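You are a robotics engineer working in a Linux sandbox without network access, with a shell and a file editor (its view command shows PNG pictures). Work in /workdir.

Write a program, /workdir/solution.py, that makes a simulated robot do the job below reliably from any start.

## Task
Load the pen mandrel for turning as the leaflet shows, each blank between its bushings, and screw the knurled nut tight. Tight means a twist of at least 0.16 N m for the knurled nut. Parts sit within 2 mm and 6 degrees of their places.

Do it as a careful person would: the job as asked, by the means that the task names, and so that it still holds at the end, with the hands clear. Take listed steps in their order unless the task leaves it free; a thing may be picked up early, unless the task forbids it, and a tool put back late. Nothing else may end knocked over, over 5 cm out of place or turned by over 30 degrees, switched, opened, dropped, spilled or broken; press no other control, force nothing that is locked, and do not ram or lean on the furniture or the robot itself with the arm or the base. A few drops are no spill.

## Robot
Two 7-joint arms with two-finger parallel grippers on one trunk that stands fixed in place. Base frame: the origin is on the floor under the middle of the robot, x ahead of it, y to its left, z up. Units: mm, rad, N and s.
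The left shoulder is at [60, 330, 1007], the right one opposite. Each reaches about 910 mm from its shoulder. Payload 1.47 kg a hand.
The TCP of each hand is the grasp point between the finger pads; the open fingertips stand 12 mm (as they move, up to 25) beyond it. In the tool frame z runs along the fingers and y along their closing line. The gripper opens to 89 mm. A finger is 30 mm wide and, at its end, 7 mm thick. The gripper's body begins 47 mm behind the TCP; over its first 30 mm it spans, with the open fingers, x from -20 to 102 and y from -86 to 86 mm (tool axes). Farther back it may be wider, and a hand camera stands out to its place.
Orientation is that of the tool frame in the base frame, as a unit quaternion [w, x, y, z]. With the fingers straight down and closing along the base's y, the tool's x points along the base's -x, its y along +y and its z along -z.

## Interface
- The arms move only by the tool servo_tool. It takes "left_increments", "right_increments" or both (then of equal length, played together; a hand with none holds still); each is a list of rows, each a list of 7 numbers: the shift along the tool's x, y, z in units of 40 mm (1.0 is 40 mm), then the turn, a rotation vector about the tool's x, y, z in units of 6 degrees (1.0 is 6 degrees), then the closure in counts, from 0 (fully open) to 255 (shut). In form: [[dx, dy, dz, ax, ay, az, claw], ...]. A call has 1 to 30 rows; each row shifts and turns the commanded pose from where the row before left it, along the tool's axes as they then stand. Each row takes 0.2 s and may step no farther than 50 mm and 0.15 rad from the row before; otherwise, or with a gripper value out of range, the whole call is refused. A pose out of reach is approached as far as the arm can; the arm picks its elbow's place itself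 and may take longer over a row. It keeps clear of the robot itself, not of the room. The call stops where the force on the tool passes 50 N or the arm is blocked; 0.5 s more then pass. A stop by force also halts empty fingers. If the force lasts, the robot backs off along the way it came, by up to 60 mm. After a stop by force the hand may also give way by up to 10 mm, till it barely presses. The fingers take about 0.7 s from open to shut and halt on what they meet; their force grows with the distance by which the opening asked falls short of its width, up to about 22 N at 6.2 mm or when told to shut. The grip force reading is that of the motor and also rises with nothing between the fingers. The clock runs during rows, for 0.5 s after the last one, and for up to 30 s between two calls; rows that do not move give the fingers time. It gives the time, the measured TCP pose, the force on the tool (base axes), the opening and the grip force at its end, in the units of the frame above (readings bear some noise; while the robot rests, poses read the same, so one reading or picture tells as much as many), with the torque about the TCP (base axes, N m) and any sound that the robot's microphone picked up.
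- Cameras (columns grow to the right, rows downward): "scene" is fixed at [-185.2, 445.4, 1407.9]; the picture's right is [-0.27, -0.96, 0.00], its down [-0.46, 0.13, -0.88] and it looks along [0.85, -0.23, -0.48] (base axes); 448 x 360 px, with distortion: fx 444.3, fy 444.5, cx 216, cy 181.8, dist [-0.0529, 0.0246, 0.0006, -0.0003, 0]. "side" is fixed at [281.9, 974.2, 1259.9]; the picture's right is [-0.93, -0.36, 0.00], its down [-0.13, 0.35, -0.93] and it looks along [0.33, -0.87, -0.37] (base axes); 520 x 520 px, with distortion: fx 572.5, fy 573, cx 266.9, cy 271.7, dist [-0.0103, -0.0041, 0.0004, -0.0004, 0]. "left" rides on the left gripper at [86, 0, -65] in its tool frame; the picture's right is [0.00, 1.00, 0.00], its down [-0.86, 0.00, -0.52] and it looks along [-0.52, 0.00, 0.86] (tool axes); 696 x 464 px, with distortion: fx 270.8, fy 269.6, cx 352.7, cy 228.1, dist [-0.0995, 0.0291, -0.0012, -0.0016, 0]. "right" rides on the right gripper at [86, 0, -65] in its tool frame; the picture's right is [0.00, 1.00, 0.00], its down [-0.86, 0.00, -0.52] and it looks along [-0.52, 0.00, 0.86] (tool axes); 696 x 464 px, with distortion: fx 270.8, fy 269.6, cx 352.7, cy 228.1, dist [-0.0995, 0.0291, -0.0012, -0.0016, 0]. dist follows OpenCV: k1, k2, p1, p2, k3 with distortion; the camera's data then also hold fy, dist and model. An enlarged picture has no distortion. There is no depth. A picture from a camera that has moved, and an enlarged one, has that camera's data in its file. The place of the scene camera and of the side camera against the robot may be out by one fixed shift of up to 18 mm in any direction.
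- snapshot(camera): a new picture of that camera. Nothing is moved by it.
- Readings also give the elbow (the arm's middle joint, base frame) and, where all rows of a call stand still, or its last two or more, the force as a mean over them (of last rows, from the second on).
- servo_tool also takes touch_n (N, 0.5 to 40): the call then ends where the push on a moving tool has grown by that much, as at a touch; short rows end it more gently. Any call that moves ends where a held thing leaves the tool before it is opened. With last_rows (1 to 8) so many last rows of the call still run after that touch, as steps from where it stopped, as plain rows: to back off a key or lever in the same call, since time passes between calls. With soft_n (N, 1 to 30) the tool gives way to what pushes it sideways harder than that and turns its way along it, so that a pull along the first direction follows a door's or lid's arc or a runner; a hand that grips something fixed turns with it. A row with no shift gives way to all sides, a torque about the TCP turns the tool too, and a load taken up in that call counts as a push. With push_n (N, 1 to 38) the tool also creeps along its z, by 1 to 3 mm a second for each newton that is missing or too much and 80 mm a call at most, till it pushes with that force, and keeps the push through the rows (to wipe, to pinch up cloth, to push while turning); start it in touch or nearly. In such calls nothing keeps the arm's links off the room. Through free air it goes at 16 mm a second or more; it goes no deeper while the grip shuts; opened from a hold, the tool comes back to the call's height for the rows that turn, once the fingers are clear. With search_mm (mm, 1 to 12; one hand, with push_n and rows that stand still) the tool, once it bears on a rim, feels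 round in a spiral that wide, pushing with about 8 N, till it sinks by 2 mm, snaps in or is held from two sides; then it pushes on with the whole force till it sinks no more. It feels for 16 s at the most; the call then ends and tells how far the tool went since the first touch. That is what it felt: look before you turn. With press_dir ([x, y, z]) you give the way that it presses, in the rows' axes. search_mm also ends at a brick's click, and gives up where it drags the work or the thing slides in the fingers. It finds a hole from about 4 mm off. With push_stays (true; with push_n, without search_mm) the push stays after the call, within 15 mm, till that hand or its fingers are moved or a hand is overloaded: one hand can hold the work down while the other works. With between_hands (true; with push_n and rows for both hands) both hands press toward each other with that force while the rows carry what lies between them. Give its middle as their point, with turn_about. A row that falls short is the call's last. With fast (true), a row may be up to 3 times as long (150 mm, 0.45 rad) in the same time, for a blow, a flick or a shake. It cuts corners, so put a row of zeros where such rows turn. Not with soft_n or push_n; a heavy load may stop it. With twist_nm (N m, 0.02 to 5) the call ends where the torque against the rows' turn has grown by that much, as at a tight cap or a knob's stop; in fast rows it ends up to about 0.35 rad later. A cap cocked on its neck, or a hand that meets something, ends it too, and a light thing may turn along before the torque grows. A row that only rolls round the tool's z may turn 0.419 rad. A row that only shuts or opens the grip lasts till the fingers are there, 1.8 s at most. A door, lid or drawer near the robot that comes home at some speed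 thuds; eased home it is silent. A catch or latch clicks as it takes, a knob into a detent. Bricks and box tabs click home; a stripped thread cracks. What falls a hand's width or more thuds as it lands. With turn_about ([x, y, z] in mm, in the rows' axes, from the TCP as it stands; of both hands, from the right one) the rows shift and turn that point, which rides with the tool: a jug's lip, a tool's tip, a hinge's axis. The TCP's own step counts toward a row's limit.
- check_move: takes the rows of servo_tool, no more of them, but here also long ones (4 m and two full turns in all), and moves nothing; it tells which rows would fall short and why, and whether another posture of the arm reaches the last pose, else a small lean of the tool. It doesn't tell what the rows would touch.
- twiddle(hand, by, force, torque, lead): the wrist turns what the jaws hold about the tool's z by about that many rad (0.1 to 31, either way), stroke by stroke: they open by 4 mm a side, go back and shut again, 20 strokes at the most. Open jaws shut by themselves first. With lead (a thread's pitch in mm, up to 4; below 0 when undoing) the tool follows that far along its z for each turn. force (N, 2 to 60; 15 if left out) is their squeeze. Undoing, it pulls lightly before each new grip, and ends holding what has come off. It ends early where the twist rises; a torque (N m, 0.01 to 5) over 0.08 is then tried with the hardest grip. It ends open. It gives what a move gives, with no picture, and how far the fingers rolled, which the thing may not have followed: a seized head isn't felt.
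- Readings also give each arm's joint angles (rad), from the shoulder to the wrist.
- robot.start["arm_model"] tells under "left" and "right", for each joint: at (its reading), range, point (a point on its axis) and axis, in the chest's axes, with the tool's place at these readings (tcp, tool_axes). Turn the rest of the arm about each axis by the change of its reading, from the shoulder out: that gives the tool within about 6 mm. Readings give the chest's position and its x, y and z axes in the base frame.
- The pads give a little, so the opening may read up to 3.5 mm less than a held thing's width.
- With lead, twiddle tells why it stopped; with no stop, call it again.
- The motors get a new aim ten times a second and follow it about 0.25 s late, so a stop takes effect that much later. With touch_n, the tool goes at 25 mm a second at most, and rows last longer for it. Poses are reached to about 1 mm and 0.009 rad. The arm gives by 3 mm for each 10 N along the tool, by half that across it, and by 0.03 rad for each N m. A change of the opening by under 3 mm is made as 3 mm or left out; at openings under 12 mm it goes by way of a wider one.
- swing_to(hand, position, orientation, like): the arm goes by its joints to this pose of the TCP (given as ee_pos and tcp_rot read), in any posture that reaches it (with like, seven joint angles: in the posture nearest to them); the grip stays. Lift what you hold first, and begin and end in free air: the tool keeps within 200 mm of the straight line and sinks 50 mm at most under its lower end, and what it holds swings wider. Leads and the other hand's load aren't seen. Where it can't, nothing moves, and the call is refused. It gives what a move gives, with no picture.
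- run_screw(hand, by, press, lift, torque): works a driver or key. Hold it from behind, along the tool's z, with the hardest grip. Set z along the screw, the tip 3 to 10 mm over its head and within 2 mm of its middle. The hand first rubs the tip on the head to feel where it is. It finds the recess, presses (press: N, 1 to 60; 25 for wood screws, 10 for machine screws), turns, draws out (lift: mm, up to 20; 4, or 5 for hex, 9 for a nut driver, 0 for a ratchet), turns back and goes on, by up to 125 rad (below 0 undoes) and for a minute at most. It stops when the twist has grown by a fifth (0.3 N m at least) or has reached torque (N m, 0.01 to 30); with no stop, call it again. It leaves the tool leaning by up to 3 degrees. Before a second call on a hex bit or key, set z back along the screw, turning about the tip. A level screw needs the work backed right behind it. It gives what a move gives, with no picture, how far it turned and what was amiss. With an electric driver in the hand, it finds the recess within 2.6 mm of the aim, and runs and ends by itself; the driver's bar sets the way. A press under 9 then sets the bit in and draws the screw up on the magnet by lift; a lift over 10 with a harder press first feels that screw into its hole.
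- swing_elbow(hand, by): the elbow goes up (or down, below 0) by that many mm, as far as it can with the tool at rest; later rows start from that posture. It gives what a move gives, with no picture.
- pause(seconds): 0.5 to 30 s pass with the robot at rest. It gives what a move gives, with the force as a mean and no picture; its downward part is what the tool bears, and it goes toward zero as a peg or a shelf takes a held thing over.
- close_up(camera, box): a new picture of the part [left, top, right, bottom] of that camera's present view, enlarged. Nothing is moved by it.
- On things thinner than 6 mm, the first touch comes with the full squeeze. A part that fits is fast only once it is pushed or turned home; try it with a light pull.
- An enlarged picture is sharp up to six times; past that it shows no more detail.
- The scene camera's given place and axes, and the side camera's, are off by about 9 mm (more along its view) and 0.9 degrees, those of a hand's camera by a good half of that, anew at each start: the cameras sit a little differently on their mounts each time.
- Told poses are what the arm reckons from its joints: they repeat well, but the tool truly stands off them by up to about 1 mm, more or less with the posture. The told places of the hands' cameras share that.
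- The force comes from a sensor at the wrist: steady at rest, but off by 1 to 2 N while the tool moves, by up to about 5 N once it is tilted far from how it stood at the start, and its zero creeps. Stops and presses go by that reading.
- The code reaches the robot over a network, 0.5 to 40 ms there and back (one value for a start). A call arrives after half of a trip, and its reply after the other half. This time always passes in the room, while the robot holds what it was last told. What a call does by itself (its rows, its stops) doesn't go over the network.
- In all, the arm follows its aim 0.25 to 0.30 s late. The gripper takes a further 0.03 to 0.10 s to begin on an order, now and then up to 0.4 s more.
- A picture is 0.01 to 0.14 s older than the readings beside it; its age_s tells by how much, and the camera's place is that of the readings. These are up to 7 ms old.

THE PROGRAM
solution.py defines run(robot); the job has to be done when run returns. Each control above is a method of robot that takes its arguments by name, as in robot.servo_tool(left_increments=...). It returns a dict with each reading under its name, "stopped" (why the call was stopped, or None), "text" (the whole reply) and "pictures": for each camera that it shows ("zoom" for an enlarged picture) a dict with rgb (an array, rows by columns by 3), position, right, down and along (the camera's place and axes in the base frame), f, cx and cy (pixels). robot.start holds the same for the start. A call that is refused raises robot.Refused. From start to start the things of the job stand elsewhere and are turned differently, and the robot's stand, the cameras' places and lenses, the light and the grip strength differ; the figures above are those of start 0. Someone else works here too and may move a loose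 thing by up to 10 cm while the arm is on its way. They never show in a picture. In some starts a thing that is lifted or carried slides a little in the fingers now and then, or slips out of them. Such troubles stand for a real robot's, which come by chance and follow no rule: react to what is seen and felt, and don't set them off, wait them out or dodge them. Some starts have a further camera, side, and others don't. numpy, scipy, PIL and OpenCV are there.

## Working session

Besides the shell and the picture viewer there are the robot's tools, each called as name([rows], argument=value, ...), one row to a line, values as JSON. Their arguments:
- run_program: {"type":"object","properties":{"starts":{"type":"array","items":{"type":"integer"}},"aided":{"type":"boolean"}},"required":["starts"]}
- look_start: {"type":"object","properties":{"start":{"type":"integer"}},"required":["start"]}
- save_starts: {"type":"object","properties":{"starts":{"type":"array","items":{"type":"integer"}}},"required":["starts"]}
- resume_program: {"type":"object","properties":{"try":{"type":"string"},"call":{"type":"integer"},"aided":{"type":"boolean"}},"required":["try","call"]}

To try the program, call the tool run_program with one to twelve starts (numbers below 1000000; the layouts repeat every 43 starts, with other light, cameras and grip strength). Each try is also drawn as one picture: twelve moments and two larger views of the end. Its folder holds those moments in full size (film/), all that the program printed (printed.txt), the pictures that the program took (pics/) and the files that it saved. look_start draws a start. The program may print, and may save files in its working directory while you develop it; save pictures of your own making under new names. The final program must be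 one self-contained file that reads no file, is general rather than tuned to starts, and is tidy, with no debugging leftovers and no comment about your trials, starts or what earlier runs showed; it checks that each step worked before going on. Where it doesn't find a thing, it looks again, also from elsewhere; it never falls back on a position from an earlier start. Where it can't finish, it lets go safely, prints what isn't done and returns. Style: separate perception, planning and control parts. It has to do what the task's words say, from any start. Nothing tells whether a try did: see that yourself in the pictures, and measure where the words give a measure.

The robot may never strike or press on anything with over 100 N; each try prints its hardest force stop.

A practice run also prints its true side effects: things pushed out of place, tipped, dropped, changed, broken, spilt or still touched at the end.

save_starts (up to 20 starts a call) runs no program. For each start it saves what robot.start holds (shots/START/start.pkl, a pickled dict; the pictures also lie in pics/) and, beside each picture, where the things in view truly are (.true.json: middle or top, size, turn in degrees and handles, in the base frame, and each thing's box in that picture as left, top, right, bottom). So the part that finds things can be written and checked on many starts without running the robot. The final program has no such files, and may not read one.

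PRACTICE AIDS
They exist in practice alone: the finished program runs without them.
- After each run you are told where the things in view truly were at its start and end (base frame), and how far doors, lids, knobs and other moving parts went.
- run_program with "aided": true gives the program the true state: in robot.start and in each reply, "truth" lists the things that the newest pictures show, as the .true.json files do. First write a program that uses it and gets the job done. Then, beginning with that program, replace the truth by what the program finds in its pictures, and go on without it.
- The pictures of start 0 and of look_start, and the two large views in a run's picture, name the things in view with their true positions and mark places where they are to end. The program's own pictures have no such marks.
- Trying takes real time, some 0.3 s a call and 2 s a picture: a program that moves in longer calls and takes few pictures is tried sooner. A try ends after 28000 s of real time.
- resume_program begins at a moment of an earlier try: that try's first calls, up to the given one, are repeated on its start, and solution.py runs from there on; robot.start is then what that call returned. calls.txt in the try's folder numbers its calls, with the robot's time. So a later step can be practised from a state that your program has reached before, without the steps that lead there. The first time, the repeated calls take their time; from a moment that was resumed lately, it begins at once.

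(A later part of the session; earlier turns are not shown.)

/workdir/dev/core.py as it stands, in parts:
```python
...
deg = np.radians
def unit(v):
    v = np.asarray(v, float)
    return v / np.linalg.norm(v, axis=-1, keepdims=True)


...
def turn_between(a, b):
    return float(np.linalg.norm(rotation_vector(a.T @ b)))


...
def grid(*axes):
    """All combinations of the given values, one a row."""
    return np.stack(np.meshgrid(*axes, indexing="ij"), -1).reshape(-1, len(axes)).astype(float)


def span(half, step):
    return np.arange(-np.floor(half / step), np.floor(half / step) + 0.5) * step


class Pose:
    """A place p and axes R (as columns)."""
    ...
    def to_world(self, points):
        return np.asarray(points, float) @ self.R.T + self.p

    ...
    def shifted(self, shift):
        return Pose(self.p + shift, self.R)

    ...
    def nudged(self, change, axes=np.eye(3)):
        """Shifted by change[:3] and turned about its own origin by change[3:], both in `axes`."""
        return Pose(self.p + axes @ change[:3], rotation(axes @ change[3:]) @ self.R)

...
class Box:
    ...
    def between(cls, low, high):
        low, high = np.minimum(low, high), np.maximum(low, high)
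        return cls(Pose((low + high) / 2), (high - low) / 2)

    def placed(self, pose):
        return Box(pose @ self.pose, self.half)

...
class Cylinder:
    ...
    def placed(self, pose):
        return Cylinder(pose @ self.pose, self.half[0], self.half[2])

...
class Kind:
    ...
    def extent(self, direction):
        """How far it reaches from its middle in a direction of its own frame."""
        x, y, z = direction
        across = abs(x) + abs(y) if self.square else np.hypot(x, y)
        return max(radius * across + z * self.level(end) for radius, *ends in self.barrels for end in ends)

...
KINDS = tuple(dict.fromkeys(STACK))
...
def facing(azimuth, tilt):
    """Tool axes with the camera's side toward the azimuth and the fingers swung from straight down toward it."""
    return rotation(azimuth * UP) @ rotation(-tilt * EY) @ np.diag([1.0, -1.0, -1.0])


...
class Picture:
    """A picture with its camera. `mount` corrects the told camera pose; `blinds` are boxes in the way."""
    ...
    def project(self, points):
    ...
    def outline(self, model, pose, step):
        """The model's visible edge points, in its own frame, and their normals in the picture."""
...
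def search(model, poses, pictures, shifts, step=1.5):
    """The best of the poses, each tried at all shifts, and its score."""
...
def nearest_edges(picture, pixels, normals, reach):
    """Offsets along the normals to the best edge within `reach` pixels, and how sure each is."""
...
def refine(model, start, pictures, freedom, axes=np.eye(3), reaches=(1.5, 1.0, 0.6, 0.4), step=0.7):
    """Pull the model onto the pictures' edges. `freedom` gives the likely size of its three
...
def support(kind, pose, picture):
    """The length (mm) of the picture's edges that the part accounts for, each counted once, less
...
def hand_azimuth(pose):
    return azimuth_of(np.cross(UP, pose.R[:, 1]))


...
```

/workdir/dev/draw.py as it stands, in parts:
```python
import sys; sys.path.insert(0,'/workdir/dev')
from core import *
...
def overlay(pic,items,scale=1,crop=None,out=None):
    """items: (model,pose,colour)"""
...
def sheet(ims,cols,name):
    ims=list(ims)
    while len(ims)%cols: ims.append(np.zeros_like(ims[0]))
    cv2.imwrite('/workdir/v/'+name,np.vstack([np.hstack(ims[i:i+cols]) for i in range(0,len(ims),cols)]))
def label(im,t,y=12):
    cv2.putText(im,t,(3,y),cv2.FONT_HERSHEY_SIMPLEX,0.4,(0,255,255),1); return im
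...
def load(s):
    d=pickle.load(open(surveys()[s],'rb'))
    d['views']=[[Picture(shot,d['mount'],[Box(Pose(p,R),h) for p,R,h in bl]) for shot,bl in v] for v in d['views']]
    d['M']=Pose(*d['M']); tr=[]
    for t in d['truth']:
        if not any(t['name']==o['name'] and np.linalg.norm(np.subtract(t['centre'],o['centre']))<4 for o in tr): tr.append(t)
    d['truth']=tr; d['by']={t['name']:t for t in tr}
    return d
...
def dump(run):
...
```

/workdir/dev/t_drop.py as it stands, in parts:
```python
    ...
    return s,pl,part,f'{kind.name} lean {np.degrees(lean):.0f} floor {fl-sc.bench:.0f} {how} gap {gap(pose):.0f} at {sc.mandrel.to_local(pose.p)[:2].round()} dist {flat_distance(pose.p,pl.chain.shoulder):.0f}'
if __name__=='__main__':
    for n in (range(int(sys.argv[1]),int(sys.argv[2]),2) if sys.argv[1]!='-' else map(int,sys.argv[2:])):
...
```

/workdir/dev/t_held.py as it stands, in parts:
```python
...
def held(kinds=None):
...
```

View /workdir/v/a.png

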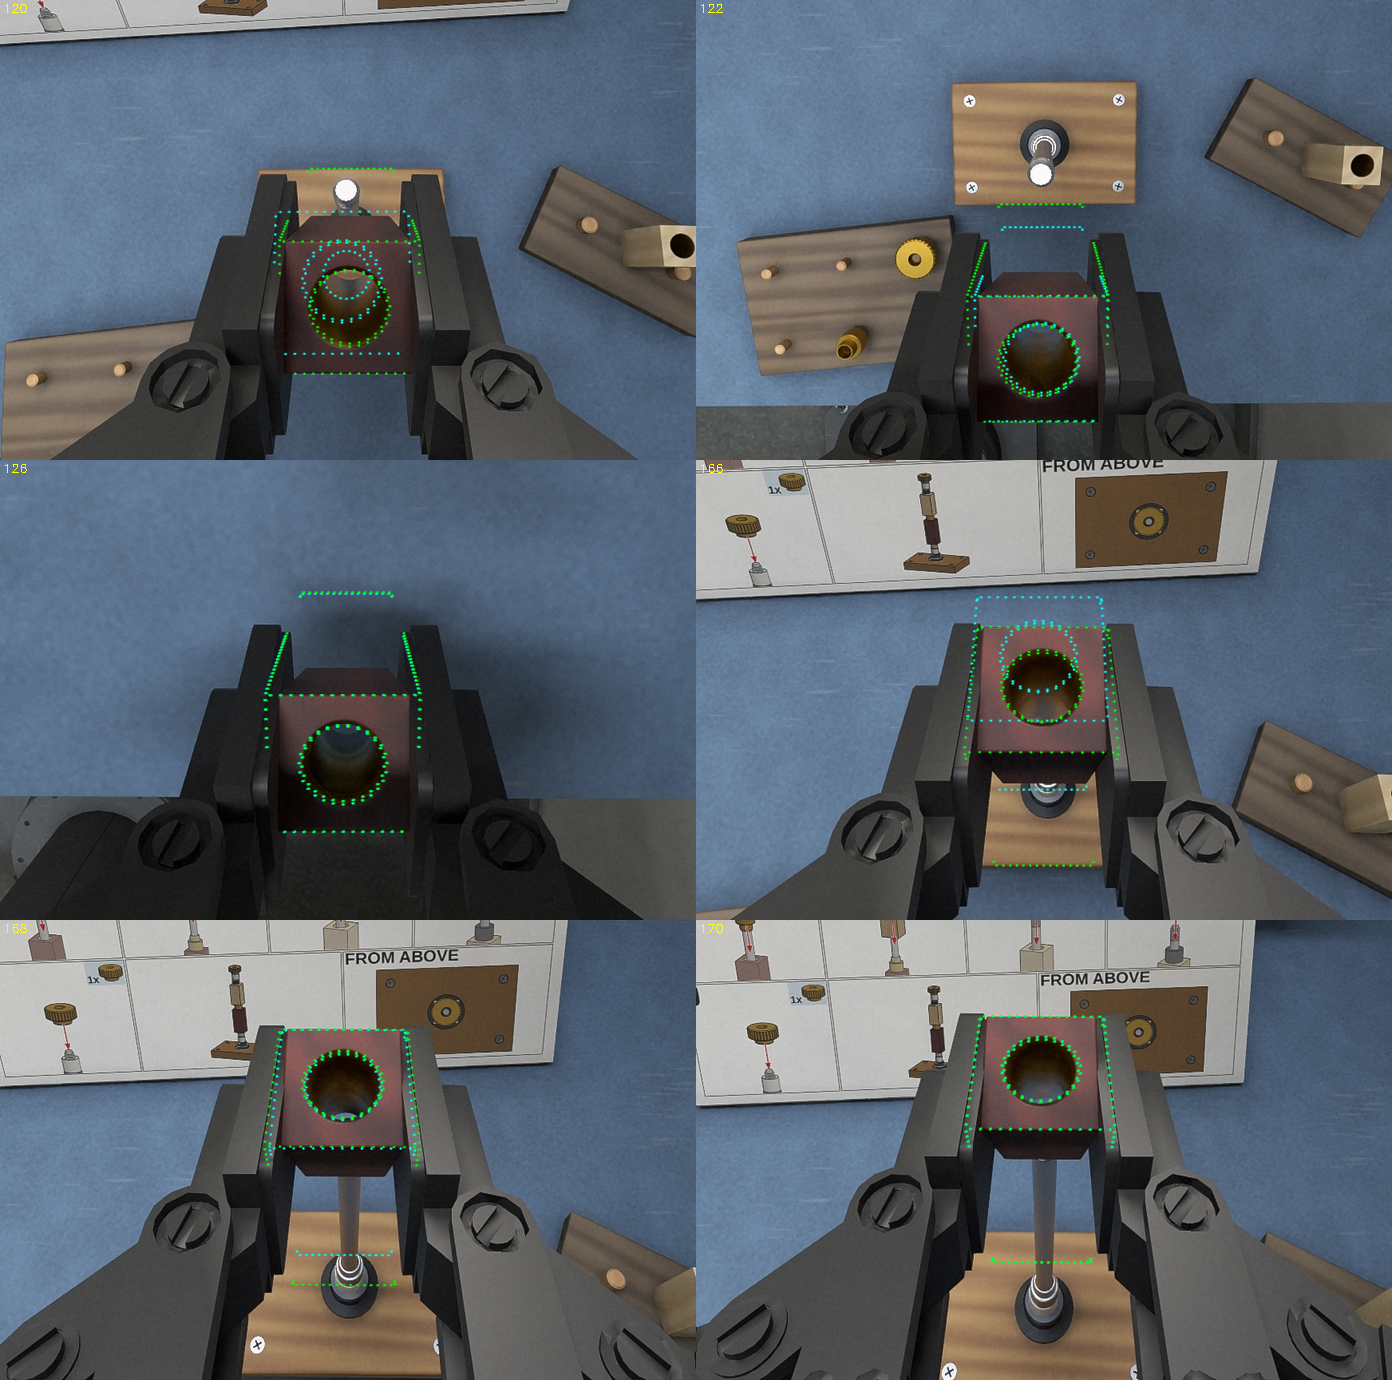

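```bash
cd /workdir && grep -H "between_fingers" runs/0[23]*/log.txt runs/04*/log.txt | python3 -c "
import sys,re,numpy as np
def vec(l,k):
    m=re.search(k+r' \[([^\]]*)\]',l); return np.array(m.group(1).split(),float) if m else np.zeros(3)
n=0
for l in sys.stdin:
    n+=1
    if np.abs(vec(l,'shift')).max()>2 or np.abs(vec(l,'turn')).max()>3 or np.abs(vec(l,'err')).max()>3: print(re.sub(' +',' ',l.strip().replace('runs/','').replace('/log.txt','').replace('between_fingers',''))[:170])
print(n)" | tail -70; ls runs/*/dump.pkl | wc -l; du -sh runs; df -h /workdir | tail -1
```

```text
032_start186:[ 77 125s] 0.49 shift [-0.1 -0.15 0. ] turn [-0.06 -0.06 -0. ] err [ 0.71 1.19 -3.03] true tilt 0
032_start208:[111 172s] 0.33 shift [ 4.82 -0.19 -1.62] turn [ -0.06 -11.94 -0.15] err [ 2.9 -4.11 -3.11] true tilt 2
032_start208:[113 173s] 0.30 shift [ 0.5 1.03 -0.04] turn [-0.07 -0.01 0. ] err [ 3.56 -3.15 -4.11] true tilt 10
032_start208:[120 197s] 0.30 shift [-0.37 -1.02 -0.02] turn [ 0.07 -0.02 0.03] err [ 3.33 -3.31 -4.05] true tilt 10
032_start208:[129 223s] 0.32 shift [-0. 0.53 -0.02] turn [-0.03 -0.02 0.15] err [ 2.86 -3.45 -4.5 ] true tilt 10
032_start208:[141 254s] 0.32 shift [-0.04 -0.71 0.01] turn [ 0.15 0.01 -0.05] err [ 1.85 -4.55 -3.78] true tilt 10
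032_start213:[292 453s] 0.43 shift [ 0.55 0.09 -5.15] turn [ 0.05 0.77 -0. ] err [-0.57 0.6 -2.64] true tilt 0
035_start177:[ 91 128s] 0.14 shift [-0.41 -0.39 -2. ] turn [-0.05 33. 0.11] err [-0.18 0.66 -2.54] true tilt 90
035_start177:[109 160s] 0.34 shift [-5.83 0.44 -1.04] turn [ 0.03 -0.46 0. ] err [-0.17 1.14 -2.84] true tilt 0
035_start177:[135 209s] 0.58 shift [-0.24 -0.61 -0.01] turn [-0.04 0.14 -0. ] err [ 0.01 0.83 -3.51] true tilt 0
035_start177:[180 298s] 0.67 shift [ 0.09 -0.52 0.04] turn [ 0.24 -0.15 0. ] err [-0.94 0.72 -3.42] true tilt 0
035_start177:[258 423s] 0.37 shift [-0.13 0.22 0.01] turn [ 0.09 -0.1 0. ] err [-0.49 1.79 -3.34] true tilt 0
035_start177:[283 465s] 0.26 shift [ 0.03 2.12 -3.43] turn [ 0.16 -0.05 0. ] err [-0.25 1. -6.96] true tilt 1
035_start194:[ 47 64s] 0.25 shift [-1.58 0.04 -1.3 ] turn [-0.02 -3.1 0.02] err [-1.26 0.73 -0.76] true tilt 0
035_start213:[289 460s] 0.47 shift [-0.12 1.6 -3.57] turn [-0.12 0.68 0. ] err [-0.25 0.33 -0.72] true tilt 1
035_start301:[187 319s] 0.50 shift [-0.18 0.34 -0.07] turn [0.05 0.02 0. ] err [-1.58 1.3 -3.44] true tilt 0
035_start301:[238 413s] 0.57 shift [0.46 0.37 0.15] turn [ 0.08 -0.82 -0. ] err [-0.83 0.96 -3.75] true tilt 0
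036_start213:[116 181s] 0.52 shift [-6.37 0.34 -1.52] turn [-0.01 6.7 0.05] err [-4.72 1.04 4.17] true tilt 1
036_start213:[118 184s] 0.49 shift [ 5.17 -0.65 -3.05] turn [-0.05 -7.96 -0.1 ] err [-0.55 0.52 -0.39] true tilt 8
038_start314:[198 315s] 0.45 shift [-0.92 0.53 -1.94] turn [ 0.12 -3.31 0.16] err [-0.55 -1.34 -1.15] true tilt 3
039_start316:[252 434s] 0.31 shift [ 0.12 0.24 -0.2 ] turn [-0.01 1.06 -0. ] err [131.95 98.23 38.17] true tilt 0
039_start316:[272 465s] 0.41 shift [-0.14 0.04 -0.03] turn [-0.14 -0.16 -0. ] err [ 166.77 -181.49 220.32] true tilt 0
039_start316:[308 535s] 0.51 shift [-1.96 -0.54 -1.53] turn [-0.03 -0.41 -0. ] err [ 122.72 -183.05 205.65] true tilt 0
039_start316:[338 595s] 0.62 shift [-2.13 1.11 -1.53] turn [-0.17 -1.16 0.02] err [-97.51 167.95 228.35] true tilt 110
039_start316:[373 656s] 0.37 shift [-0.14 0.38 0.17] turn [-0.28 0. -0.31] err [ -67.81 -167.37 19.61] true tilt 0
039_start316:[400 706s] 0.53 shift [-1.69 0.63 -1.4 ] turn [ 0.17 0.42 -0. ] err [ 81.56 -108.06 205.02] true tilt 0
039_start316:[438 781s] 0.49 shift [-2.01 0.35 -0.9 ] turn [ 0.01 -0.05 -0.02] err [-189.59 158.76 206.02] true tilt 0
039_start316:[464 822s] 0.53 shift [ 0.06 0.29 -0.05] turn [ 0.09 0.49 -0. ] err [ 24.6 -101.83 206.18] true tilt 0
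039_start316:[491 881s] 0.30 shift [ 0.12 -0.18 -0.02] turn [0.15 0.05 0. ] err [ 232.86 -107.28 220.46] true tilt 0
039_start318:[321 591s] 0.41 shift [-2.11 0.15 -0.66] turn [ 0.07 -0.18 0.15] err [-0.66 -0.12 -1.28] true tilt 180
040_start323:[ 47 69s] 0.29 shift [-1.44 0.15 -1.85] turn [-0.08 -3.13 -0. ]
040_start323:[120 208s] 0.44 shift [ 6.07 -1.27 2.1 ] turn [ -0.07 -20.87 -0.07]
040_start323:[122 212s] 0.49 shift [4.47 0.43 4.31] turn [-0.08 -5.5 -0.03]
040_start323:[166 277s] 0.44 shift [-11.73 -0.66 4.03] turn [ 0.05 10.68 -0.08]
040_start323:[168 280s] 0.45 shift [-4.63 -0.01 4.01] turn [ 0.05 5.22 -0.08]
040_start323:[283 473s] 0.50 shift [ 0.28 0.39 -2.72] turn [ 0.02 -1.38 -0.1 ]
328
42
4.0G	runs
/dev/vda        252G  5.7G   76G   7% /
```

```bash
cd /workdir && cat > dev/held_set.py <<'EOF'
import sys; sys.path.insert(0,'/workdir/dev')
from draw import *
def build():
    out=[]
    for f in sorted(glob.glob('/workdir/runs/*/dump.pkl')):
        run=f.split('/')[3]; log={int(l[1:l.index('s]')].split()[0]):l for l in open(f.replace('dump.pkl','log.txt')) if 'between_fingers' in l}
        for d in pickle.load(open(f,'rb')):
            if d.get('tag')=='held' and 'tool' in d:
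                d['run']=run; d['log']=log.get(d['n'],''); ok,buf=cv2.imencode('.png',d['pic'][0]['rgb']); d['pic']=(dict(d['pic'][0],rgb=buf),*d['pic'][1:]); out.append(d)
    pickle.dump(out,open('/workdir/dev/held.pkl','wb')); print(len(out))
def cases(sel=None):
    for d in pickle.load(open('/workdir/dev/held.pkl','rb')):
        d['id']=f"{d['run'][:3]}_{d['run'].split('start')[1]}_{d['n']}"
        if sel and not sel(d): continue
        shot,bl,mount=d['pic']; d['pic']=Picture(dict(shot,rgb=cv2.imdecode(shot['rgb'],1)),mount,[Box(Pose(p,R),h) for p,R,h in bl])
        d['pose'],d['tool'],d['kind']=Pose(*d['pose']),Pose(*d['tool']),KINDS[d['kind']]
        yield d
if __name__=='__main__': build()
EOF
python3 dev/held_set.py; cat > /tmp/a.py <<'EOF'
import sys; sys.path.insert(0,'/workdir/dev')
from held_set import *
ims=[]
for d in cases(lambda d:d['id'] in('040_323_120','040_323_166','036_213_116','032_208_111','040_323_283','032_213_292')):
    kind,expected,tool,picture=d['kind'],d['pose'],d['tool'],d['pic']
    closing = tool.R[:, 1]
    across = unit(np.cross(closing, expected.p - picture.eye))
    axes = np.stack([np.cross(closing, across), closing, across], 1)
    def fitted(turn, depths, freedom):
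        shifts = grid(depths, span(1.6, 0.4), span(12, 0.4)) @ axes.T
        pose, s = search(kind, [expected.nudged(np.r_[0, 0, 0, turn * closing])], [picture], shifts)
        pose = refine(kind, pose, [picture], [freedom, 0.7, 1.5, 0.01, 0.015, 0.01], axes, reaches=(0.9, 0.6, 0.4, 0.3))
        return support(kind, pose, picture), pose,s
    print(d['id'],kind.name,'dist',np.linalg.norm(expected.p-picture.eye))
    best=(0,)
    for dep in range(-16,17,2):
        s,p,e=fitted(0,[dep],1.0); best=max(best,(s,p),key=lambda x:x[0])
        print('   ',dep,f'{s:.1f} {e:.2f}',(p.p-expected.p)@expected.R,(p.p-expected.p)@tool.R,f'{np.degrees(turn_between(p.R,expected.R)):.1f}')
    ims.append(label(overlay(picture,[(kind,best[1],(0,255,0))]),d['id']))
sheet(ims,2,'a.png')
EOF
python3 /tmp/a.py
```

```text
Traceback (most recent call last):
  File "/workdir/dev/held_set.py", line 18, in <module>
    if __name__=='__main__': build()
                             ~~~~~^^
  File "/workdir/dev/held_set.py", line 6, in build
    run=f.split('/')[3]; log={int(l[1:l.index('s]')].split()[0]):l for l in open(f.replace('dump.pkl','log.txt')) if 'between_fingers' in l}
                                                                            ~~~~^^^^^^^^^^^^^^^^^^^^^^^^^^^^^^^^^
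FileNotFoundError: [Errno 2] No such file or directory: '/workdir/runs/012_start25/log.txt'
Traceback (most recent call last):
  File "/tmp/a.py", line 4, in <module>
    for d in cases(lambda d:d['id'] in('040_323_120','040_323_166','036_213_116','032_208_111','040_323_283','032_213_292')):
             ~~~~~^^^^^^^^^^^^^^^^^^^^^^^^^^^^^^^^^^^^^^^^^^^^^^^^^^^^^^^^^^^^^^^^^^^^^^^^^^^^^^^^^^^^^^^^^^^^^^^^^^^^^^^^^^
  File "/workdir/dev/held_set.py", line 12, in cases
    for d in pickle.load(open('/workdir/dev/held.pkl','rb')):
                         ~~~~^^^^^^^^^^^^^^^^^^^^^^^^^^^^^^
FileNotFoundError: [Errno 2] No such file or directory: '/workdir/dev/held.pkl'
```

View /workdir/v/a.png

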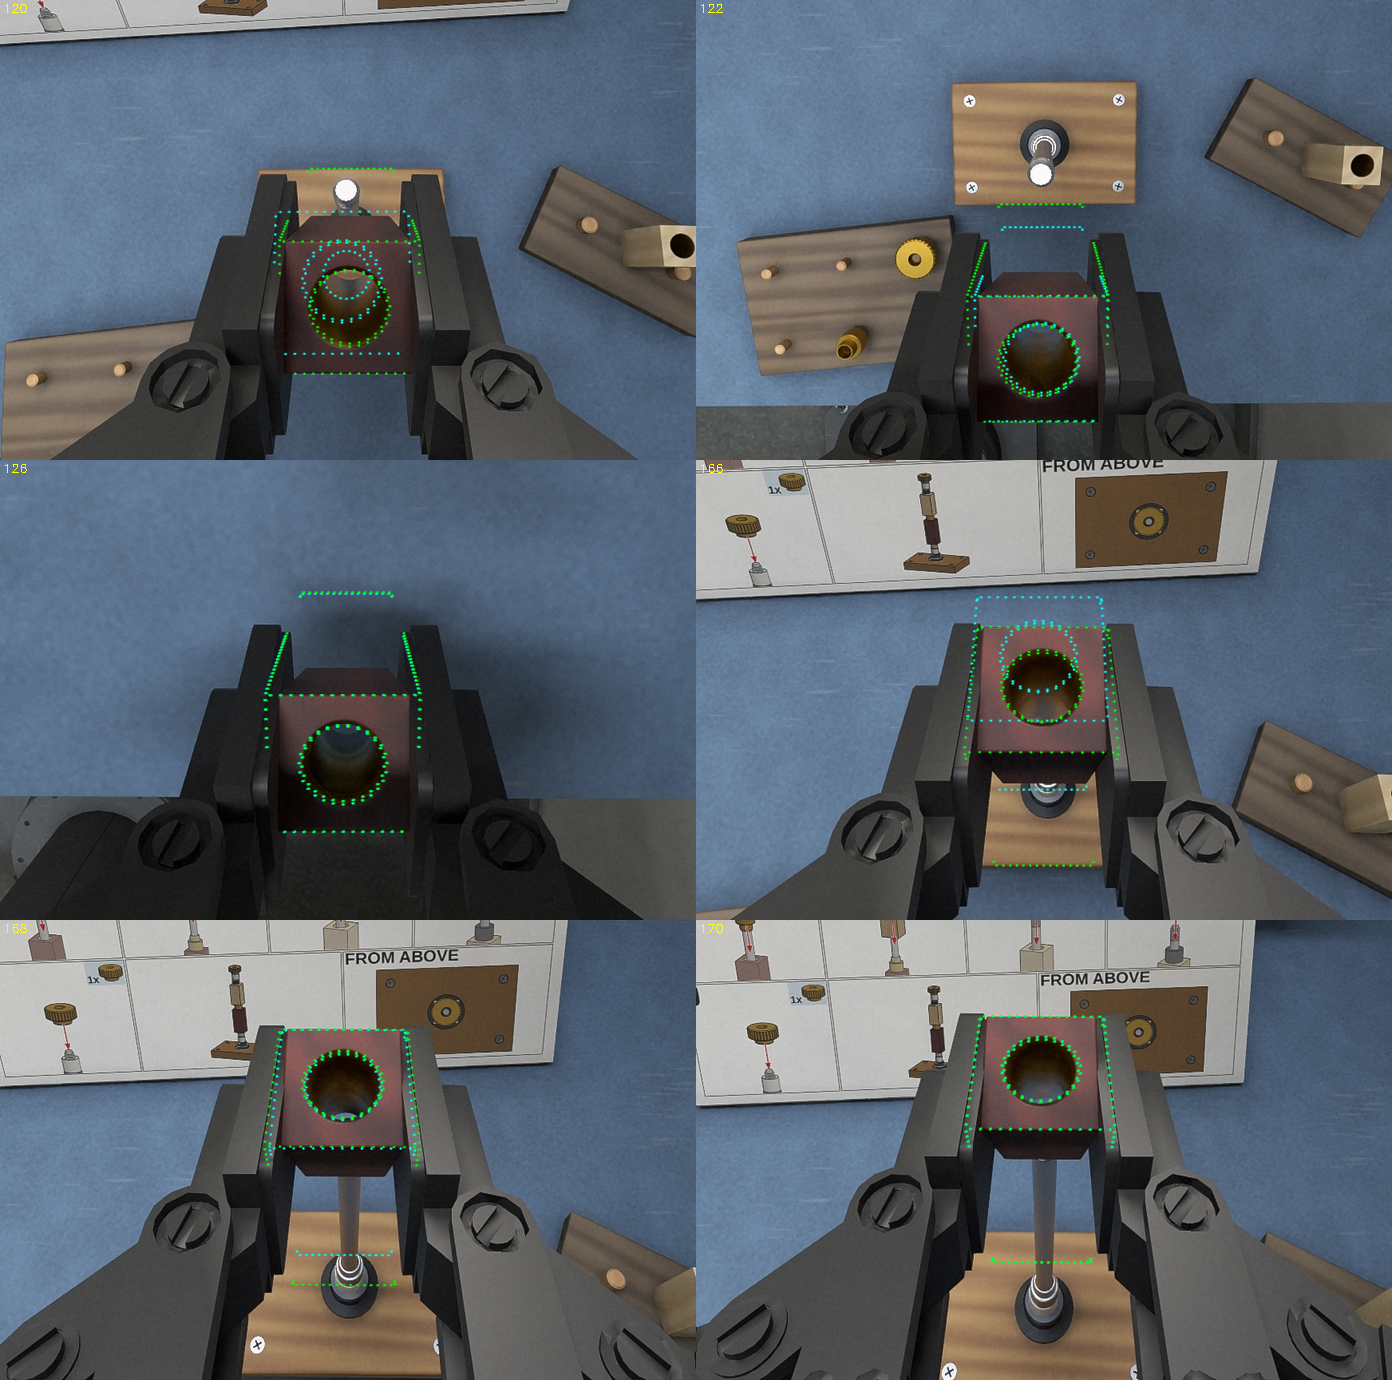

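```bash
cd /workdir && sed -i "s#glob.glob('/workdir/runs/\*/dump.pkl')#glob.glob('/workdir/runs/0[3-9]*/dump.pkl')#" dev/held_set.py && python3 dev/held_set.py && python3 /tmp/a.py
```

```text
312
032_208_111 long blank dist 136.79286405068646
    -16 3.9 0.44 [  3.44  -0.19 -15.71] [-11.13   0.16  11.6 ] 0.2
    -14 10.1 0.44 [  2.15  -0.19 -13.42] [-9.95  0.16  9.26] 1.2
    -12 10.4 0.48 [  1.79  -0.4  -11.59] [-8.63  0.37  7.94] 0.7
    -10 13.9 0.50 [ 1.45 -0.21 -9.74] [-7.29  0.19  6.63] 0.3
    -8 15.6 0.50 [ 1.1  -0.32 -7.93] [-5.98  0.3   5.32] 0.3
    -6 16.8 0.49 [ 0.75  0.11 -6.18] [-4.72 -0.12  4.07] 0.6
    -4 2.4 0.52 [-0.58  0.25 -3.18] [-2.96 -0.27  1.29] 0.7
    -2 20.8 0.59 [-1.05  0.52 -0.56] [-1.05 -0.53 -0.56] 0.5
    0 20.0 0.61 [-1.22  0.53 -0.24] [-0.88 -0.53 -0.88] 0.3
    2 16.2 0.60 [-1.41  0.37  1.26] [ 0.27 -0.38 -1.87] 0.2
    4 8.7 0.57 [-2.69  0.01  4.59] [ 2.32 -0.01 -4.79] 0.2
    6 8.4 0.57 [-3.02 -0.01  5.3 ] [ 2.72  0.02 -5.46] 0.1
    8 -3.1 0.54 [-3.15  0.12  7.78] [ 4.71 -0.11 -6.95] 0.1
    10 -6.2 0.48 [-3.51  0.02  9.04] [ 5.56 -0.01 -7.95] 0.1
    12 -7.2 0.42 [-3.6  -0.15 11.34] [ 7.41  0.16 -9.3 ] 0.2
    14 -7.2 0.39 [-3.58  0.08 13.37] [  9.11  -0.05 -10.42] 0.4
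    16 -19.2 0.33 [-4.78 -0.   15.68] [ 10.36   0.03 -12.7 ] 0.1
032_213_292 brass bushing dist 122.55410992374097
    -16 34.0 0.70 [  2.12   0.33 -15.72] [-12.88   0.34   9.27] 0.4
    -14 25.8 0.70 [  2.54   0.9  -13.61] [-10.75  -0.12   8.77] 0.2
    -12 30.6 0.73 [  2.31   0.69 -11.88] [-9.36  0.01  7.7 ] 0.1
    -10 48.5 0.76 [ 1.09  0.35 -7.81] [-6.36 -0.    4.68] 0.6
    -8 52.6 0.82 [ 0.99  0.32 -6.83] [-5.54 -0.01  4.12] 0.3
    -6 60.0 0.84 [ 0.51  0.28 -5.14] [-4.27 -0.1   2.91] 0.7
    -4 65.0 0.84 [ 0.19  0.21 -3.49] [-2.97 -0.13  1.85] 0.1
    -2 64.6 0.81 [ 0.1   0.22 -2.92] [-2.5  -0.17  1.51] 0.1
    0 61.9 0.75 [-0.01  0.2  -2.26] [-1.97 -0.18  1.09] 0.1
    2 36.1 0.69 [-0.44 -0.13  1.42] [ 1.03  0.01 -1.07] 0.3
    4 37.2 0.69 [-1.57 -0.14  3.8 ] [ 2.62 -0.3  -3.15] 0.2
    6 36.1 0.67 [-1.79 -0.15  5.33] [ 3.87 -0.36 -4.06] 0.1
    8 33.7 0.59 [-2.22  0.04  7.3 ] [ 5.44 -0.66 -5.31] 0.6
    10 18.0 0.59 [-3.62 -0.09  9.94] [ 7.12 -0.91 -7.78] 0.2
    12 21.1 0.58 [-3.82 -0.17 11.83] [ 8.68 -0.9  -8.85] 0.5
    14 20.9 0.57 [-4.05 -0.25 13.33] [ 9.89 -0.9  -9.77] 0.3
    16 19.5 0.51 [-4.48 -0.26 14.94] [ 11.11  -1.01 -10.9 ] 0.6
040_323_120 long blank dist 122.43650252282293
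    -16 6.8 0.48 [ -4.12  -1.64 -15.96] [-14.2    1.61   8.37] 0.1
    -14 -8.9 0.53 [ -4.77  -1.3  -13.85] [-13.17   1.29   6.42] 0.2
    -12 28.1 0.61 [-4.63 -1.38 -9.57] [-10.04   1.38   3.49] 0.3
    -10 25.1 0.68 [-4.61 -0.66 -9.21] [-9.77  0.65  3.24] 0.3
    -8 29.6 0.69 [-4.56 -1.35 -8.93] [-9.54  1.35  3.09] 0.3
    -6 15.0 0.69 [-3.98 -1.29 -6.62] [-7.5   1.29  1.87] 0.3
    -4 20.9 0.65 [-4.58 -0.75 -4.52] [-6.43  0.76 -0.05] 0.2
    -2 13.6 0.61 [-4.56 -0.88 -2.25] [-4.81  0.89 -1.64] 0.4
    0 12.1 0.57 [-3.94 -0.87 -0.53] [-3.16  0.89 -2.41] 0.3
    2 4.0 0.53 [-3.84 -1.18  1.76] [-1.46  1.2  -3.96] 0.0
    4 -1.7 0.48 [-3.76 -1.03  3.77] [ 0.01  1.05 -5.32] 0.1
    6 -7.2 0.44 [-3.76 -1.05  5.61] [ 1.31  1.08 -6.62] 0.1
    8 -2.8 0.40 [-3.88 -0.67  8.17] [ 3.04  0.7  -8.52] 0.2
    10 -0.4 0.36 [-3.89 -0.73  9.95] [ 4.3   0.77 -9.78] 0.5
    12 -2.0 0.35 [-4.18 -1.15 12.03] [  5.56   1.2  -11.46] 0.1
    14 7.7 0.34 [-2.08 -0.42 14.29] [  8.65   0.46 -11.57] 0.4
    16 2.1 0.33 [-2.07 -0.29 15.94] [  9.82   0.34 -12.73] 0.1
040_323_166 long blank dist 122.34306159379504
    -16 5.6 0.45 [ -1.    -1.37 -17.02] [-15.5    1.34   7.11] 0.4
    -14 5.9 0.46 [ -0.95  -1.27 -15.1 ] [-13.78   1.24   6.25] 0.5
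    -12 9.4 0.49 [ -1.37  -0.92 -13.01] [-12.13   0.9    4.89] 0.7
    -10 12.4 0.55 [ -2.16  -0.27 -11.25] [-10.95   0.25   3.37] 0.1
    -8 11.9 0.61 [-2.58 -0.91 -9.27] [-9.4   0.89  2.08] 0.2
    -6 32.4 0.69 [-3.25 -0.83 -5.09] [-6.02  0.82 -0.48] 0.6
    -4 31.6 0.71 [-3.41 -0.28 -4.7 ] [-5.75  0.27 -0.81] 0.5
    -2 32.7 0.68 [-3.6  -0.26 -4.42] [-5.59  0.24 -1.1 ] 0.4
    0 16.8 0.64 [-4.92 -0.26 -2.08] [-4.15  0.25 -3.37] 0.2
    2 4.8 0.55 [-5.09 -0.55  0.23] [-2.19  0.54 -4.6 ] 0.4
    4 -1.2 0.53 [-6.46 -0.73  2.08] [-1.19  0.73 -6.68] 0.3
    6 -0.1 0.49 [-6.74 -0.72  4.  ] [ 0.37  0.72 -7.83] 0.3
    8 -4.1 0.44 [-7.23 -0.82  5.67] [ 1.61  0.82 -9.05] 0.1
    10 8.1 0.43 [-9.13 -0.79  6.7 ] [  1.63   0.8  -11.21] 0.3
    12 3.8 0.39 [-10.47  -0.75   9.34] [  3.34   0.75 -13.63] 0.4
    14 20.0 0.38 [-11.37   1.67  11.81] [  5.1   -1.66 -15.58] 0.3
    16 19.8 0.41 [-11.45   1.68  12.  ] [  5.22  -1.67 -15.74] 0.3
040_323_283 short blank dist 126.4345066488929
    -16 18.2 0.52 [  1.13  -3.03 -15.81] [-12.52  -1.04  10.14] 0.3
    -14 18.0 0.52 [ -0.15  -2.59 -13.72] [-10.87   0.22   8.76] 0.4
    -12 22.8 0.54 [  0.84  -2.19 -11.79] [-9.37 -0.78  7.5 ] 0.6
    -10 25.1 0.54 [  0.67  -1.82 -10.01] [-7.97 -0.62  6.33] 0.8
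    -8 15.6 0.57 [ 1.   -1.86 -7.44] [-5.68 -0.96  5.16] 0.5
    -6 46.2 0.65 [ 0.41 -0.4  -3.18] [-2.61 -0.4   1.86] 1.3
    -4 44.2 0.72 [ 0.14  0.52 -2.14] [-2.14 -0.13  0.56] 0.1
    -2 42.3 0.79 [ 0.19  0.69 -1.81] [-1.92 -0.18  0.24] 0.3
    0 41.8 0.76 [ 0.19  0.8  -1.52] [-1.72 -0.19  0.02] 0.3
    2 37.4 0.70 [ 0.17  1.15 -0.57] [-1.05 -0.17 -0.75] 0.5
    4 7.5 0.56 [0.09 2.44 1.81] [ 0.44 -0.11 -3.01] 0.5
    6 -13.6 0.49 [0.08 2.89 4.81] [ 2.88 -0.12 -4.81] 0.3
    8 13.7 0.46 [-1.    4.49  6.58] [ 3.69  0.95 -7.07] 0.2
    10 9.9 0.41 [-0.68  5.79  9.03] [ 5.23  0.61 -9.37] 0.2
    12 3.5 0.43 [-0.18  6.27 10.42] [  6.23   0.11 -10.45] 0.3
    14 10.7 0.44 [-0.12  7.41 12.51] [  7.53   0.02 -12.44] 0.2
    16 7.9 0.37 [-0.14  7.59 12.99] [  7.87   0.05 -12.82] 0.1
```

View /workdir/v/a.png

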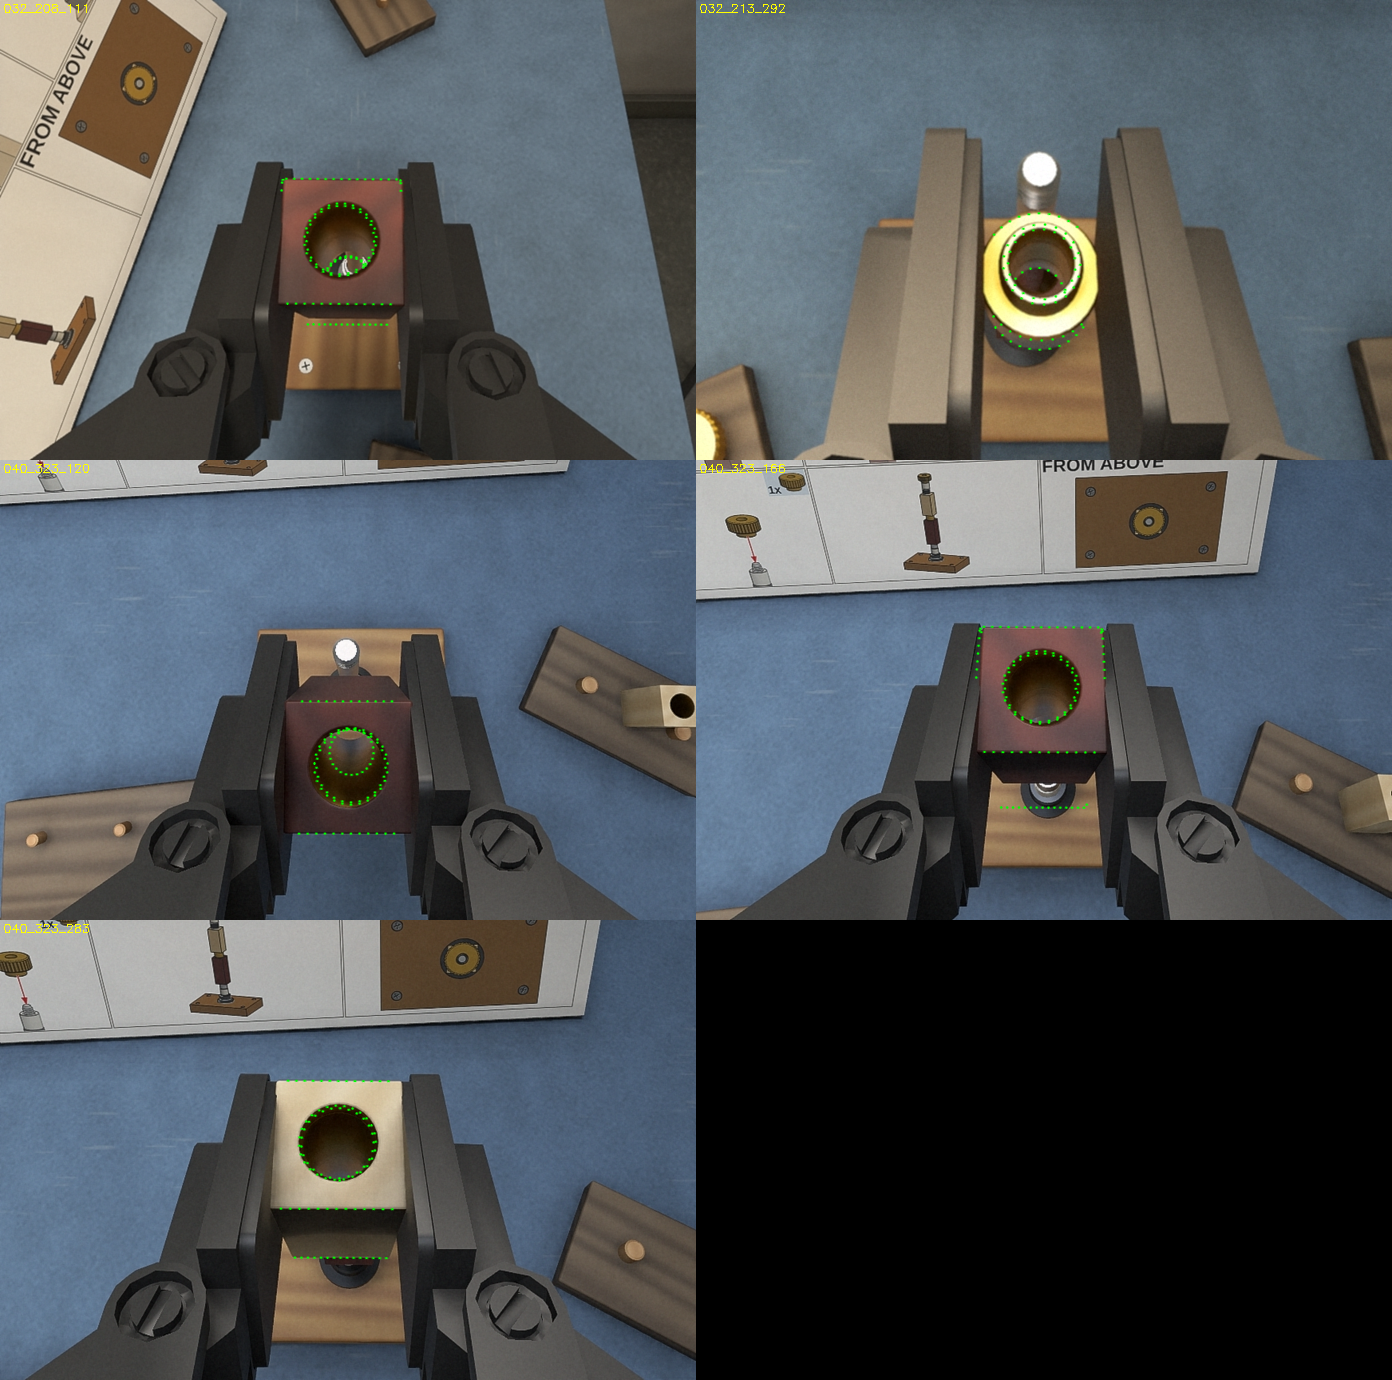

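```bash
cd /workdir && cat > dev/t_held.py <<'EOF'
import sys,time; sys.path.insert(0,'/workdir/dev')
from held_set import *
import re
def vec(l,k):
    m=re.search(k+r' \[([^\]]*)\]',l); return np.array(m.group(1).split(),float) if m else np.zeros(3)
def clean(d): return np.abs(vec(d['log'],'shift')).max()<1.0 and np.abs(vec(d['log'],'turn')).max()<1.2 and '208' not in d['run'] and not (d['run']=='040_start323' and d['n']<200)
def evaluate(fn,part=0,parts=1,reps=1,kinds=None,show=None):
    res={}; ims=[]; t0=time.time()
    for i,d in enumerate(cases(clean)):
        if i%parts!=part or (kinds and d['kind'] not in kinds): continue
        rng=np.random.default_rng(i); kind,tool,pic=d['kind'],d['tool'],d['pic']
        ax=facing(hand_azimuth(tool),0)*[1,-1,-1]; true=d['pose'].shifted(ax@vec(d['log'],'shift'))
        for rep in range(reps+1):
            a=rng.uniform(0,2*np.pi); r=rng.uniform(2,10 if kind.square else 6); turn=deg(rng.uniform(-9,9))
            exp=d['pose'] if rep==0 else true.nudged(np.r_[r*np.cos(a),0,r*np.sin(a),0,turn,0],tool.R)
            got=fn(kind,exp,tool,pic); low=[0,0,-kind.length/2]
            e=(got.to_world(low)-true.to_world(low))@true.R; ang=np.degrees(turn_between(got.R,true.R))
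            res.setdefault((kind.name,rep>0),[]).append((np.hypot(*e[:2]),abs(e[2]),ang))
            if show and np.hypot(*e[:2])>show:
                print(d['id'],kind.name,rep,e,f'{ang:.1f} (turn {np.degrees(turn):.1f})' )
                ims.append(label(overlay(pic,[(kind,true,(255,255,0)),(kind,got,(0,255,0))],crop=(true.p,kind.diagonal/2+12),out=330),d['id']))
    for k in sorted(res):
        v=np.array(res[k]); print(f"{k[0]:14s} {'slid ' if k[1] else 'still'} n {len(v):3d} lat med {np.median(v[:,0]):.2f} >1.5: {(v[:,0]>1.5).sum()} >3: {(v[:,0]>3).sum()} | z med {np.median(v[:,1]):.2f} >3: {(v[:,1]>3).sum()} | ang med {np.median(v[:,2]):.1f} >4: {(v[:,2]>4).sum()} >8: {(v[:,2]>8).sum()}")
    print('time',time.time()-t0)
    if ims: sheet(ims[:16],4,'held%d.png'%part)
if __name__=='__main__': evaluate(between_fingers,int(sys.argv[1]),int(sys.argv[2]))
EOF
export OMP_NUM_THREADS=1 OPENBLAS_NUM_THREADS=1; python3 dev/t_held.py 0 4 > /tmp/h0 & python3 dev/t_held.py 1 4 > /tmp/h1; wait; cat /tmp/h0 /tmp/h1
```

```text
black bushing  still n   3 lat med 0.06 >1.5: 0 >3: 0 | z med 0.00 >3: 0 | ang med 0.3 >4: 0 >8: 0
black bushing  slid  n   3 lat med 0.21 >1.5: 0 >3: 0 | z med 0.80 >3: 0 | ang med 0.8 >4: 0 >8: 0
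brass bushing  still n   9 lat med 0.06 >1.5: 0 >3: 0 | z med 0.00 >3: 0 | ang med 0.3 >4: 0 >8: 0
brass bushing  slid  n   9 lat med 0.30 >1.5: 0 >3: 0 | z med 1.16 >3: 0 | ang med 0.4 >4: 0 >8: 0
knurled nut    still n   6 lat med 0.06 >1.5: 1 >3: 0 | z med 0.00 >3: 0 | ang med 0.4 >4: 0 >8: 0
knurled nut    slid  n   6 lat med 0.15 >1.5: 0 >3: 0 | z med 0.35 >3: 0 | ang med 0.6 >4: 1 >8: 0
long blank     still n   7 lat med 0.12 >1.5: 0 >3: 0 | z med 0.00 >3: 0 | ang med 0.2 >4: 0 >8: 0
long blank     slid  n   7 lat med 0.25 >1.5: 1 >3: 1 | z med 0.40 >3: 1 | ang med 0.2 >4: 1 >8: 1
short blank    still n   8 lat med 0.07 >1.5: 0 >3: 0 | z med 0.00 >3: 0 | ang med 0.2 >4: 0 >8: 0
short blank    slid  n   8 lat med 0.05 >1.5: 0 >3: 0 | z med 0.73 >3: 0 | ang med 0.3 >4: 0 >8: 0
spacer         still n  21 lat med 0.03 >1.5: 0 >3: 0 | z med 0.00 >3: 0 | ang med 0.2 >4: 0 >8: 0
spacer         slid  n  21 lat med 0.11 >1.5: 0 >3: 0 | z med 0.36 >3: 0 | ang med 0.4 >4: 0 >8: 0
steel bushing  still n   4 lat med 0.02 >1.5: 0 >3: 0 | z med 0.00 >3: 0 | ang med 0.1 >4: 0 >8: 0
steel bushing  slid  n   4 lat med 0.08 >1.5: 0 >3: 0 | z med 0.42 >3: 1 | ang med 0.6 >4: 0 >8: 0
time 150.71613240242004
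black bushing  still n   6 lat med 0.08 >1.5: 0 >3: 0 | z med 0.00 >3: 0 | ang med 0.5 >4: 0 >8: 0
black bushing  slid  n   6 lat med 0.17 >1.5: 0 >3: 0 | z med 1.16 >3: 1 | ang med 0.7 >4: 0 >8: 0
brass bushing  still n  10 lat med 0.04 >1.5: 0 >3: 0 | z med 0.00 >3: 0 | ang med 0.2 >4: 0 >8: 0
brass bushing  slid  n  10 lat med 0.16 >1.5: 0 >3: 0 | z med 0.75 >3: 0 | ang med 0.3 >4: 0 >8: 0
knurled nut    still n   7 lat med 0.09 >1.5: 0 >3: 0 | z med 0.00 >3: 0 | ang med 0.6 >4: 0 >8: 0
knurled nut    slid  n   7 lat med 0.23 >1.5: 0 >3: 0 | z med 0.35 >3: 0 | ang med 1.1 >4: 0 >8: 0
long blank     still n   2 lat med 0.15 >1.5: 0 >3: 0 | z med 0.49 >3: 0 | ang med 0.1 >4: 0 >8: 0
long blank     slid  n   2 lat med 0.15 >1.5: 0 >3: 0 | z med 0.55 >3: 0 | ang med 0.1 >4: 0 >8: 0
short blank    still n   8 lat med 0.05 >1.5: 0 >3: 0 | z med 0.00 >3: 0 | ang med 0.1 >4: 0 >8: 0
short blank    slid  n   8 lat med 0.06 >1.5: 0 >3: 0 | z med 0.27 >3: 0 | ang med 0.2 >4: 0 >8: 0
spacer         still n  16 lat med 0.03 >1.5: 0 >3: 0 | z med 0.00 >3: 0 | ang med 0.2 >4: 0 >8: 0
spacer         slid  n  16 lat med 0.06 >1.5: 0 >3: 0 | z med 0.33 >3: 0 | ang med 0.3 >4: 0 >8: 0
steel bushing  still n   9 lat med 0.03 >1.5: 0 >3: 0 | z med 0.00 >3: 0 | ang med 0.2 >4: 0 >8: 0
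steel bushing  slid  n   9 lat med 0.14 >1.5: 0 >3: 0 | z med 0.50 >3: 0 | ang med 0.3 >4: 0 >8: 0
time 132.6238672733307
```

```bash
cd /workdir && cat > /tmp/new.py <<'EOF'
import sys; sys.path.insert(0,'/workdir/dev')
from t_held import *
from copy import copy
LAM=0.6
def support2(kind, pose, picture, parts=False):
    scale = picture.scale(pose.p)
    local, normals = picture.outline(kind, pose, 1 / scale)
    if len(local) < 20:
        return 0.0
    pixels, play = picture.project(pose.to_world(local)), 0.7 + 0.2 * scale
    offsets, sureness = nearest_edges(picture, pixels, normals, 3 * play)
    crowds = [KDTree(points).query_ball_point(points, 1.6, return_length=True) for points in (pixels + offsets[:, None] * normals, pixels)]
    a=float((sureness * np.exp(-0.5 * (offsets / play) ** 2) / crowds[0] - 0.3 / crowds[1]).sum() * 3.2 / scale)
    ridges, _, weights = picture.ridges
    mask=np.zeros(picture.rgb.shape[:2],np.uint8); cv2.fillConvexPoly(mask,cv2.convexHull(pixels.round().astype(np.int32)),1)
    inside=mask[ridges[:,1].astype(int),ridges[:,0].astype(int)]>0
    gaps = KDTree(pixels).query(ridges[inside])[0]
    b=float(weights[inside]/6 @ (1-np.exp(-0.5 * (gaps / (2*play)) ** 2)))/scale
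    return (a,b) if parts else a-LAM*b*kind.square
def fits(kind, expected, tool, picture):
    closing = tool.R[:, 1]
    picture=copy(picture); half=kind.extent(closing@expected.R)-1.5
    picture.blinds=[*picture.blinds,*(Box.between([-150,s*half,-50],[80,s*(half+20),150]).placed(tool) for s in(-1,1))]
    across = unit(np.cross(closing, expected.p - picture.eye))
    axes = np.stack([np.cross(closing, across), closing, across], 1)
    def fitted(turn, depths, freedom):
        shifts = grid(depths, span(1.6, 0.4), span(12, 0.4)) @ axes.T
        pose, _ = search(kind, [expected.nudged(np.r_[0, 0, 0, turn * closing])], [picture], shifts)
        pose = refine(kind, pose, [picture], [freedom, 0.7, 1.5, 0.01, 0.015, 0.01], axes, reaches=(0.9, 0.6, 0.4, 0.3))
        return support2(kind, pose, picture), pose
    return fitted,picture
if __name__=='__main__':
  ims=[]
  for d in cases(lambda d:d['id'] in('040_323_120','040_323_166','036_213_116','032_208_111','040_323_283','035_177_109')):
    kind,expected,tool=d['kind'],d['pose'],d['tool']; fitted,picture=fits(kind,expected,tool,d['pic'])
    print(d['id'],kind.name); rs=[]
    for turn in range(-24,25,2):
        s,p=fitted(deg(turn),span(12,2.0),1.0); rs.append((s,p,turn))
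    print('  '.join(f"{t}:{support2(kind,p,picture,True)[0]:.0f}/{support2(kind,p,picture,True)[1]:.0f}" for s,p,t in rs))
    best=max(rs,key=lambda r:r[0]); print('   best',best[2],(best[1].p-expected.p)@tool.R)
    ims.append(label(overlay(picture,[(kind,best[1],(0,255,0))],crop=(best[1].p,42),out=400),d['id']))
  sheet(ims,3,'a.png')
EOF
python3 /tmp/new.py
```

```text
032_208_111 long blank
-24:-5/205  -22:9/168  -20:10/166  -18:25/163  -16:28/159  -14:43/131  -12:34/154  -10:25/109  -8:25/104  -6:22/102  -4:19/99  -2:21/97  0:14/89  2:44/73  4:31/71  6:24/65  8:20/85  10:8/57  12:19/59  14:9/64  16:28/66  18:22/66  20:11/69  22:24/73  24:25/74
   best 2 [-0.76  0.38  0.15]
035_177_109 spacer
-24:7/78  -22:9/41  -20:5/55  -18:7/53  -16:9/47  -14:10/48  -12:9/49  -10:10/50  -8:15/35  -6:19/42  -4:28/34  -2:31/30  0:34/30  2:30/27  4:25/26  6:23/24  8:23/21  10:19/22  12:16/23  14:13/24  16:8/35  18:10/45  20:6/36  22:6/36  24:6/37
   best 0 [-1.04 -0.44 -5.83]
040_323_120 long blank
-24:-3/216  -22:0/258  -20:4/237  -18:-3/131  -16:23/86  -14:22/89  -12:23/85  -10:25/85  -8:8/110  -6:23/76  -4:24/69  -2:23/74  0:27/76  2:31/82  4:18/83  6:21/88  8:20/118  10:37/85  12:27/117  14:27/138  16:27/143  18:36/156  20:45/181  22:44/182  24:29/215
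   best 10 [-4.54  0.65  4.69]
040_323_166 long blank
-24:6/352  -22:-10/269  -20:9/246  -18:10/235  -16:14/243  -14:25/270  -12:26/246  -10:43/209  -8:28/191  -6:33/187  -4:35/185  -2:29/173  0:25/166  2:26/145  4:28/109  6:36/85  8:28/74  10:31/68  12:29/62  14:34/57  16:30/54  18:20/54  20:23/56  22:25/59  24:5/78
   best 14 [-5.12  1.09  8.25]
040_323_283 short blank
-24:8/212  -22:9/203  -20:10/197  -18:22/189  -16:39/224  -14:26/208  -12:31/194  -10:33/176  -8:40/172  -6:38/161  -4:36/148  -2:38/130  0:41/96  2:52/78  4:39/76  6:33/74  8:44/56  10:37/50  12:25/44  14:38/42  16:39/41  18:31/42  20:26/43  22:27/44  24:18/50
   best 16 [-2.48 -0.53 10.13]
```

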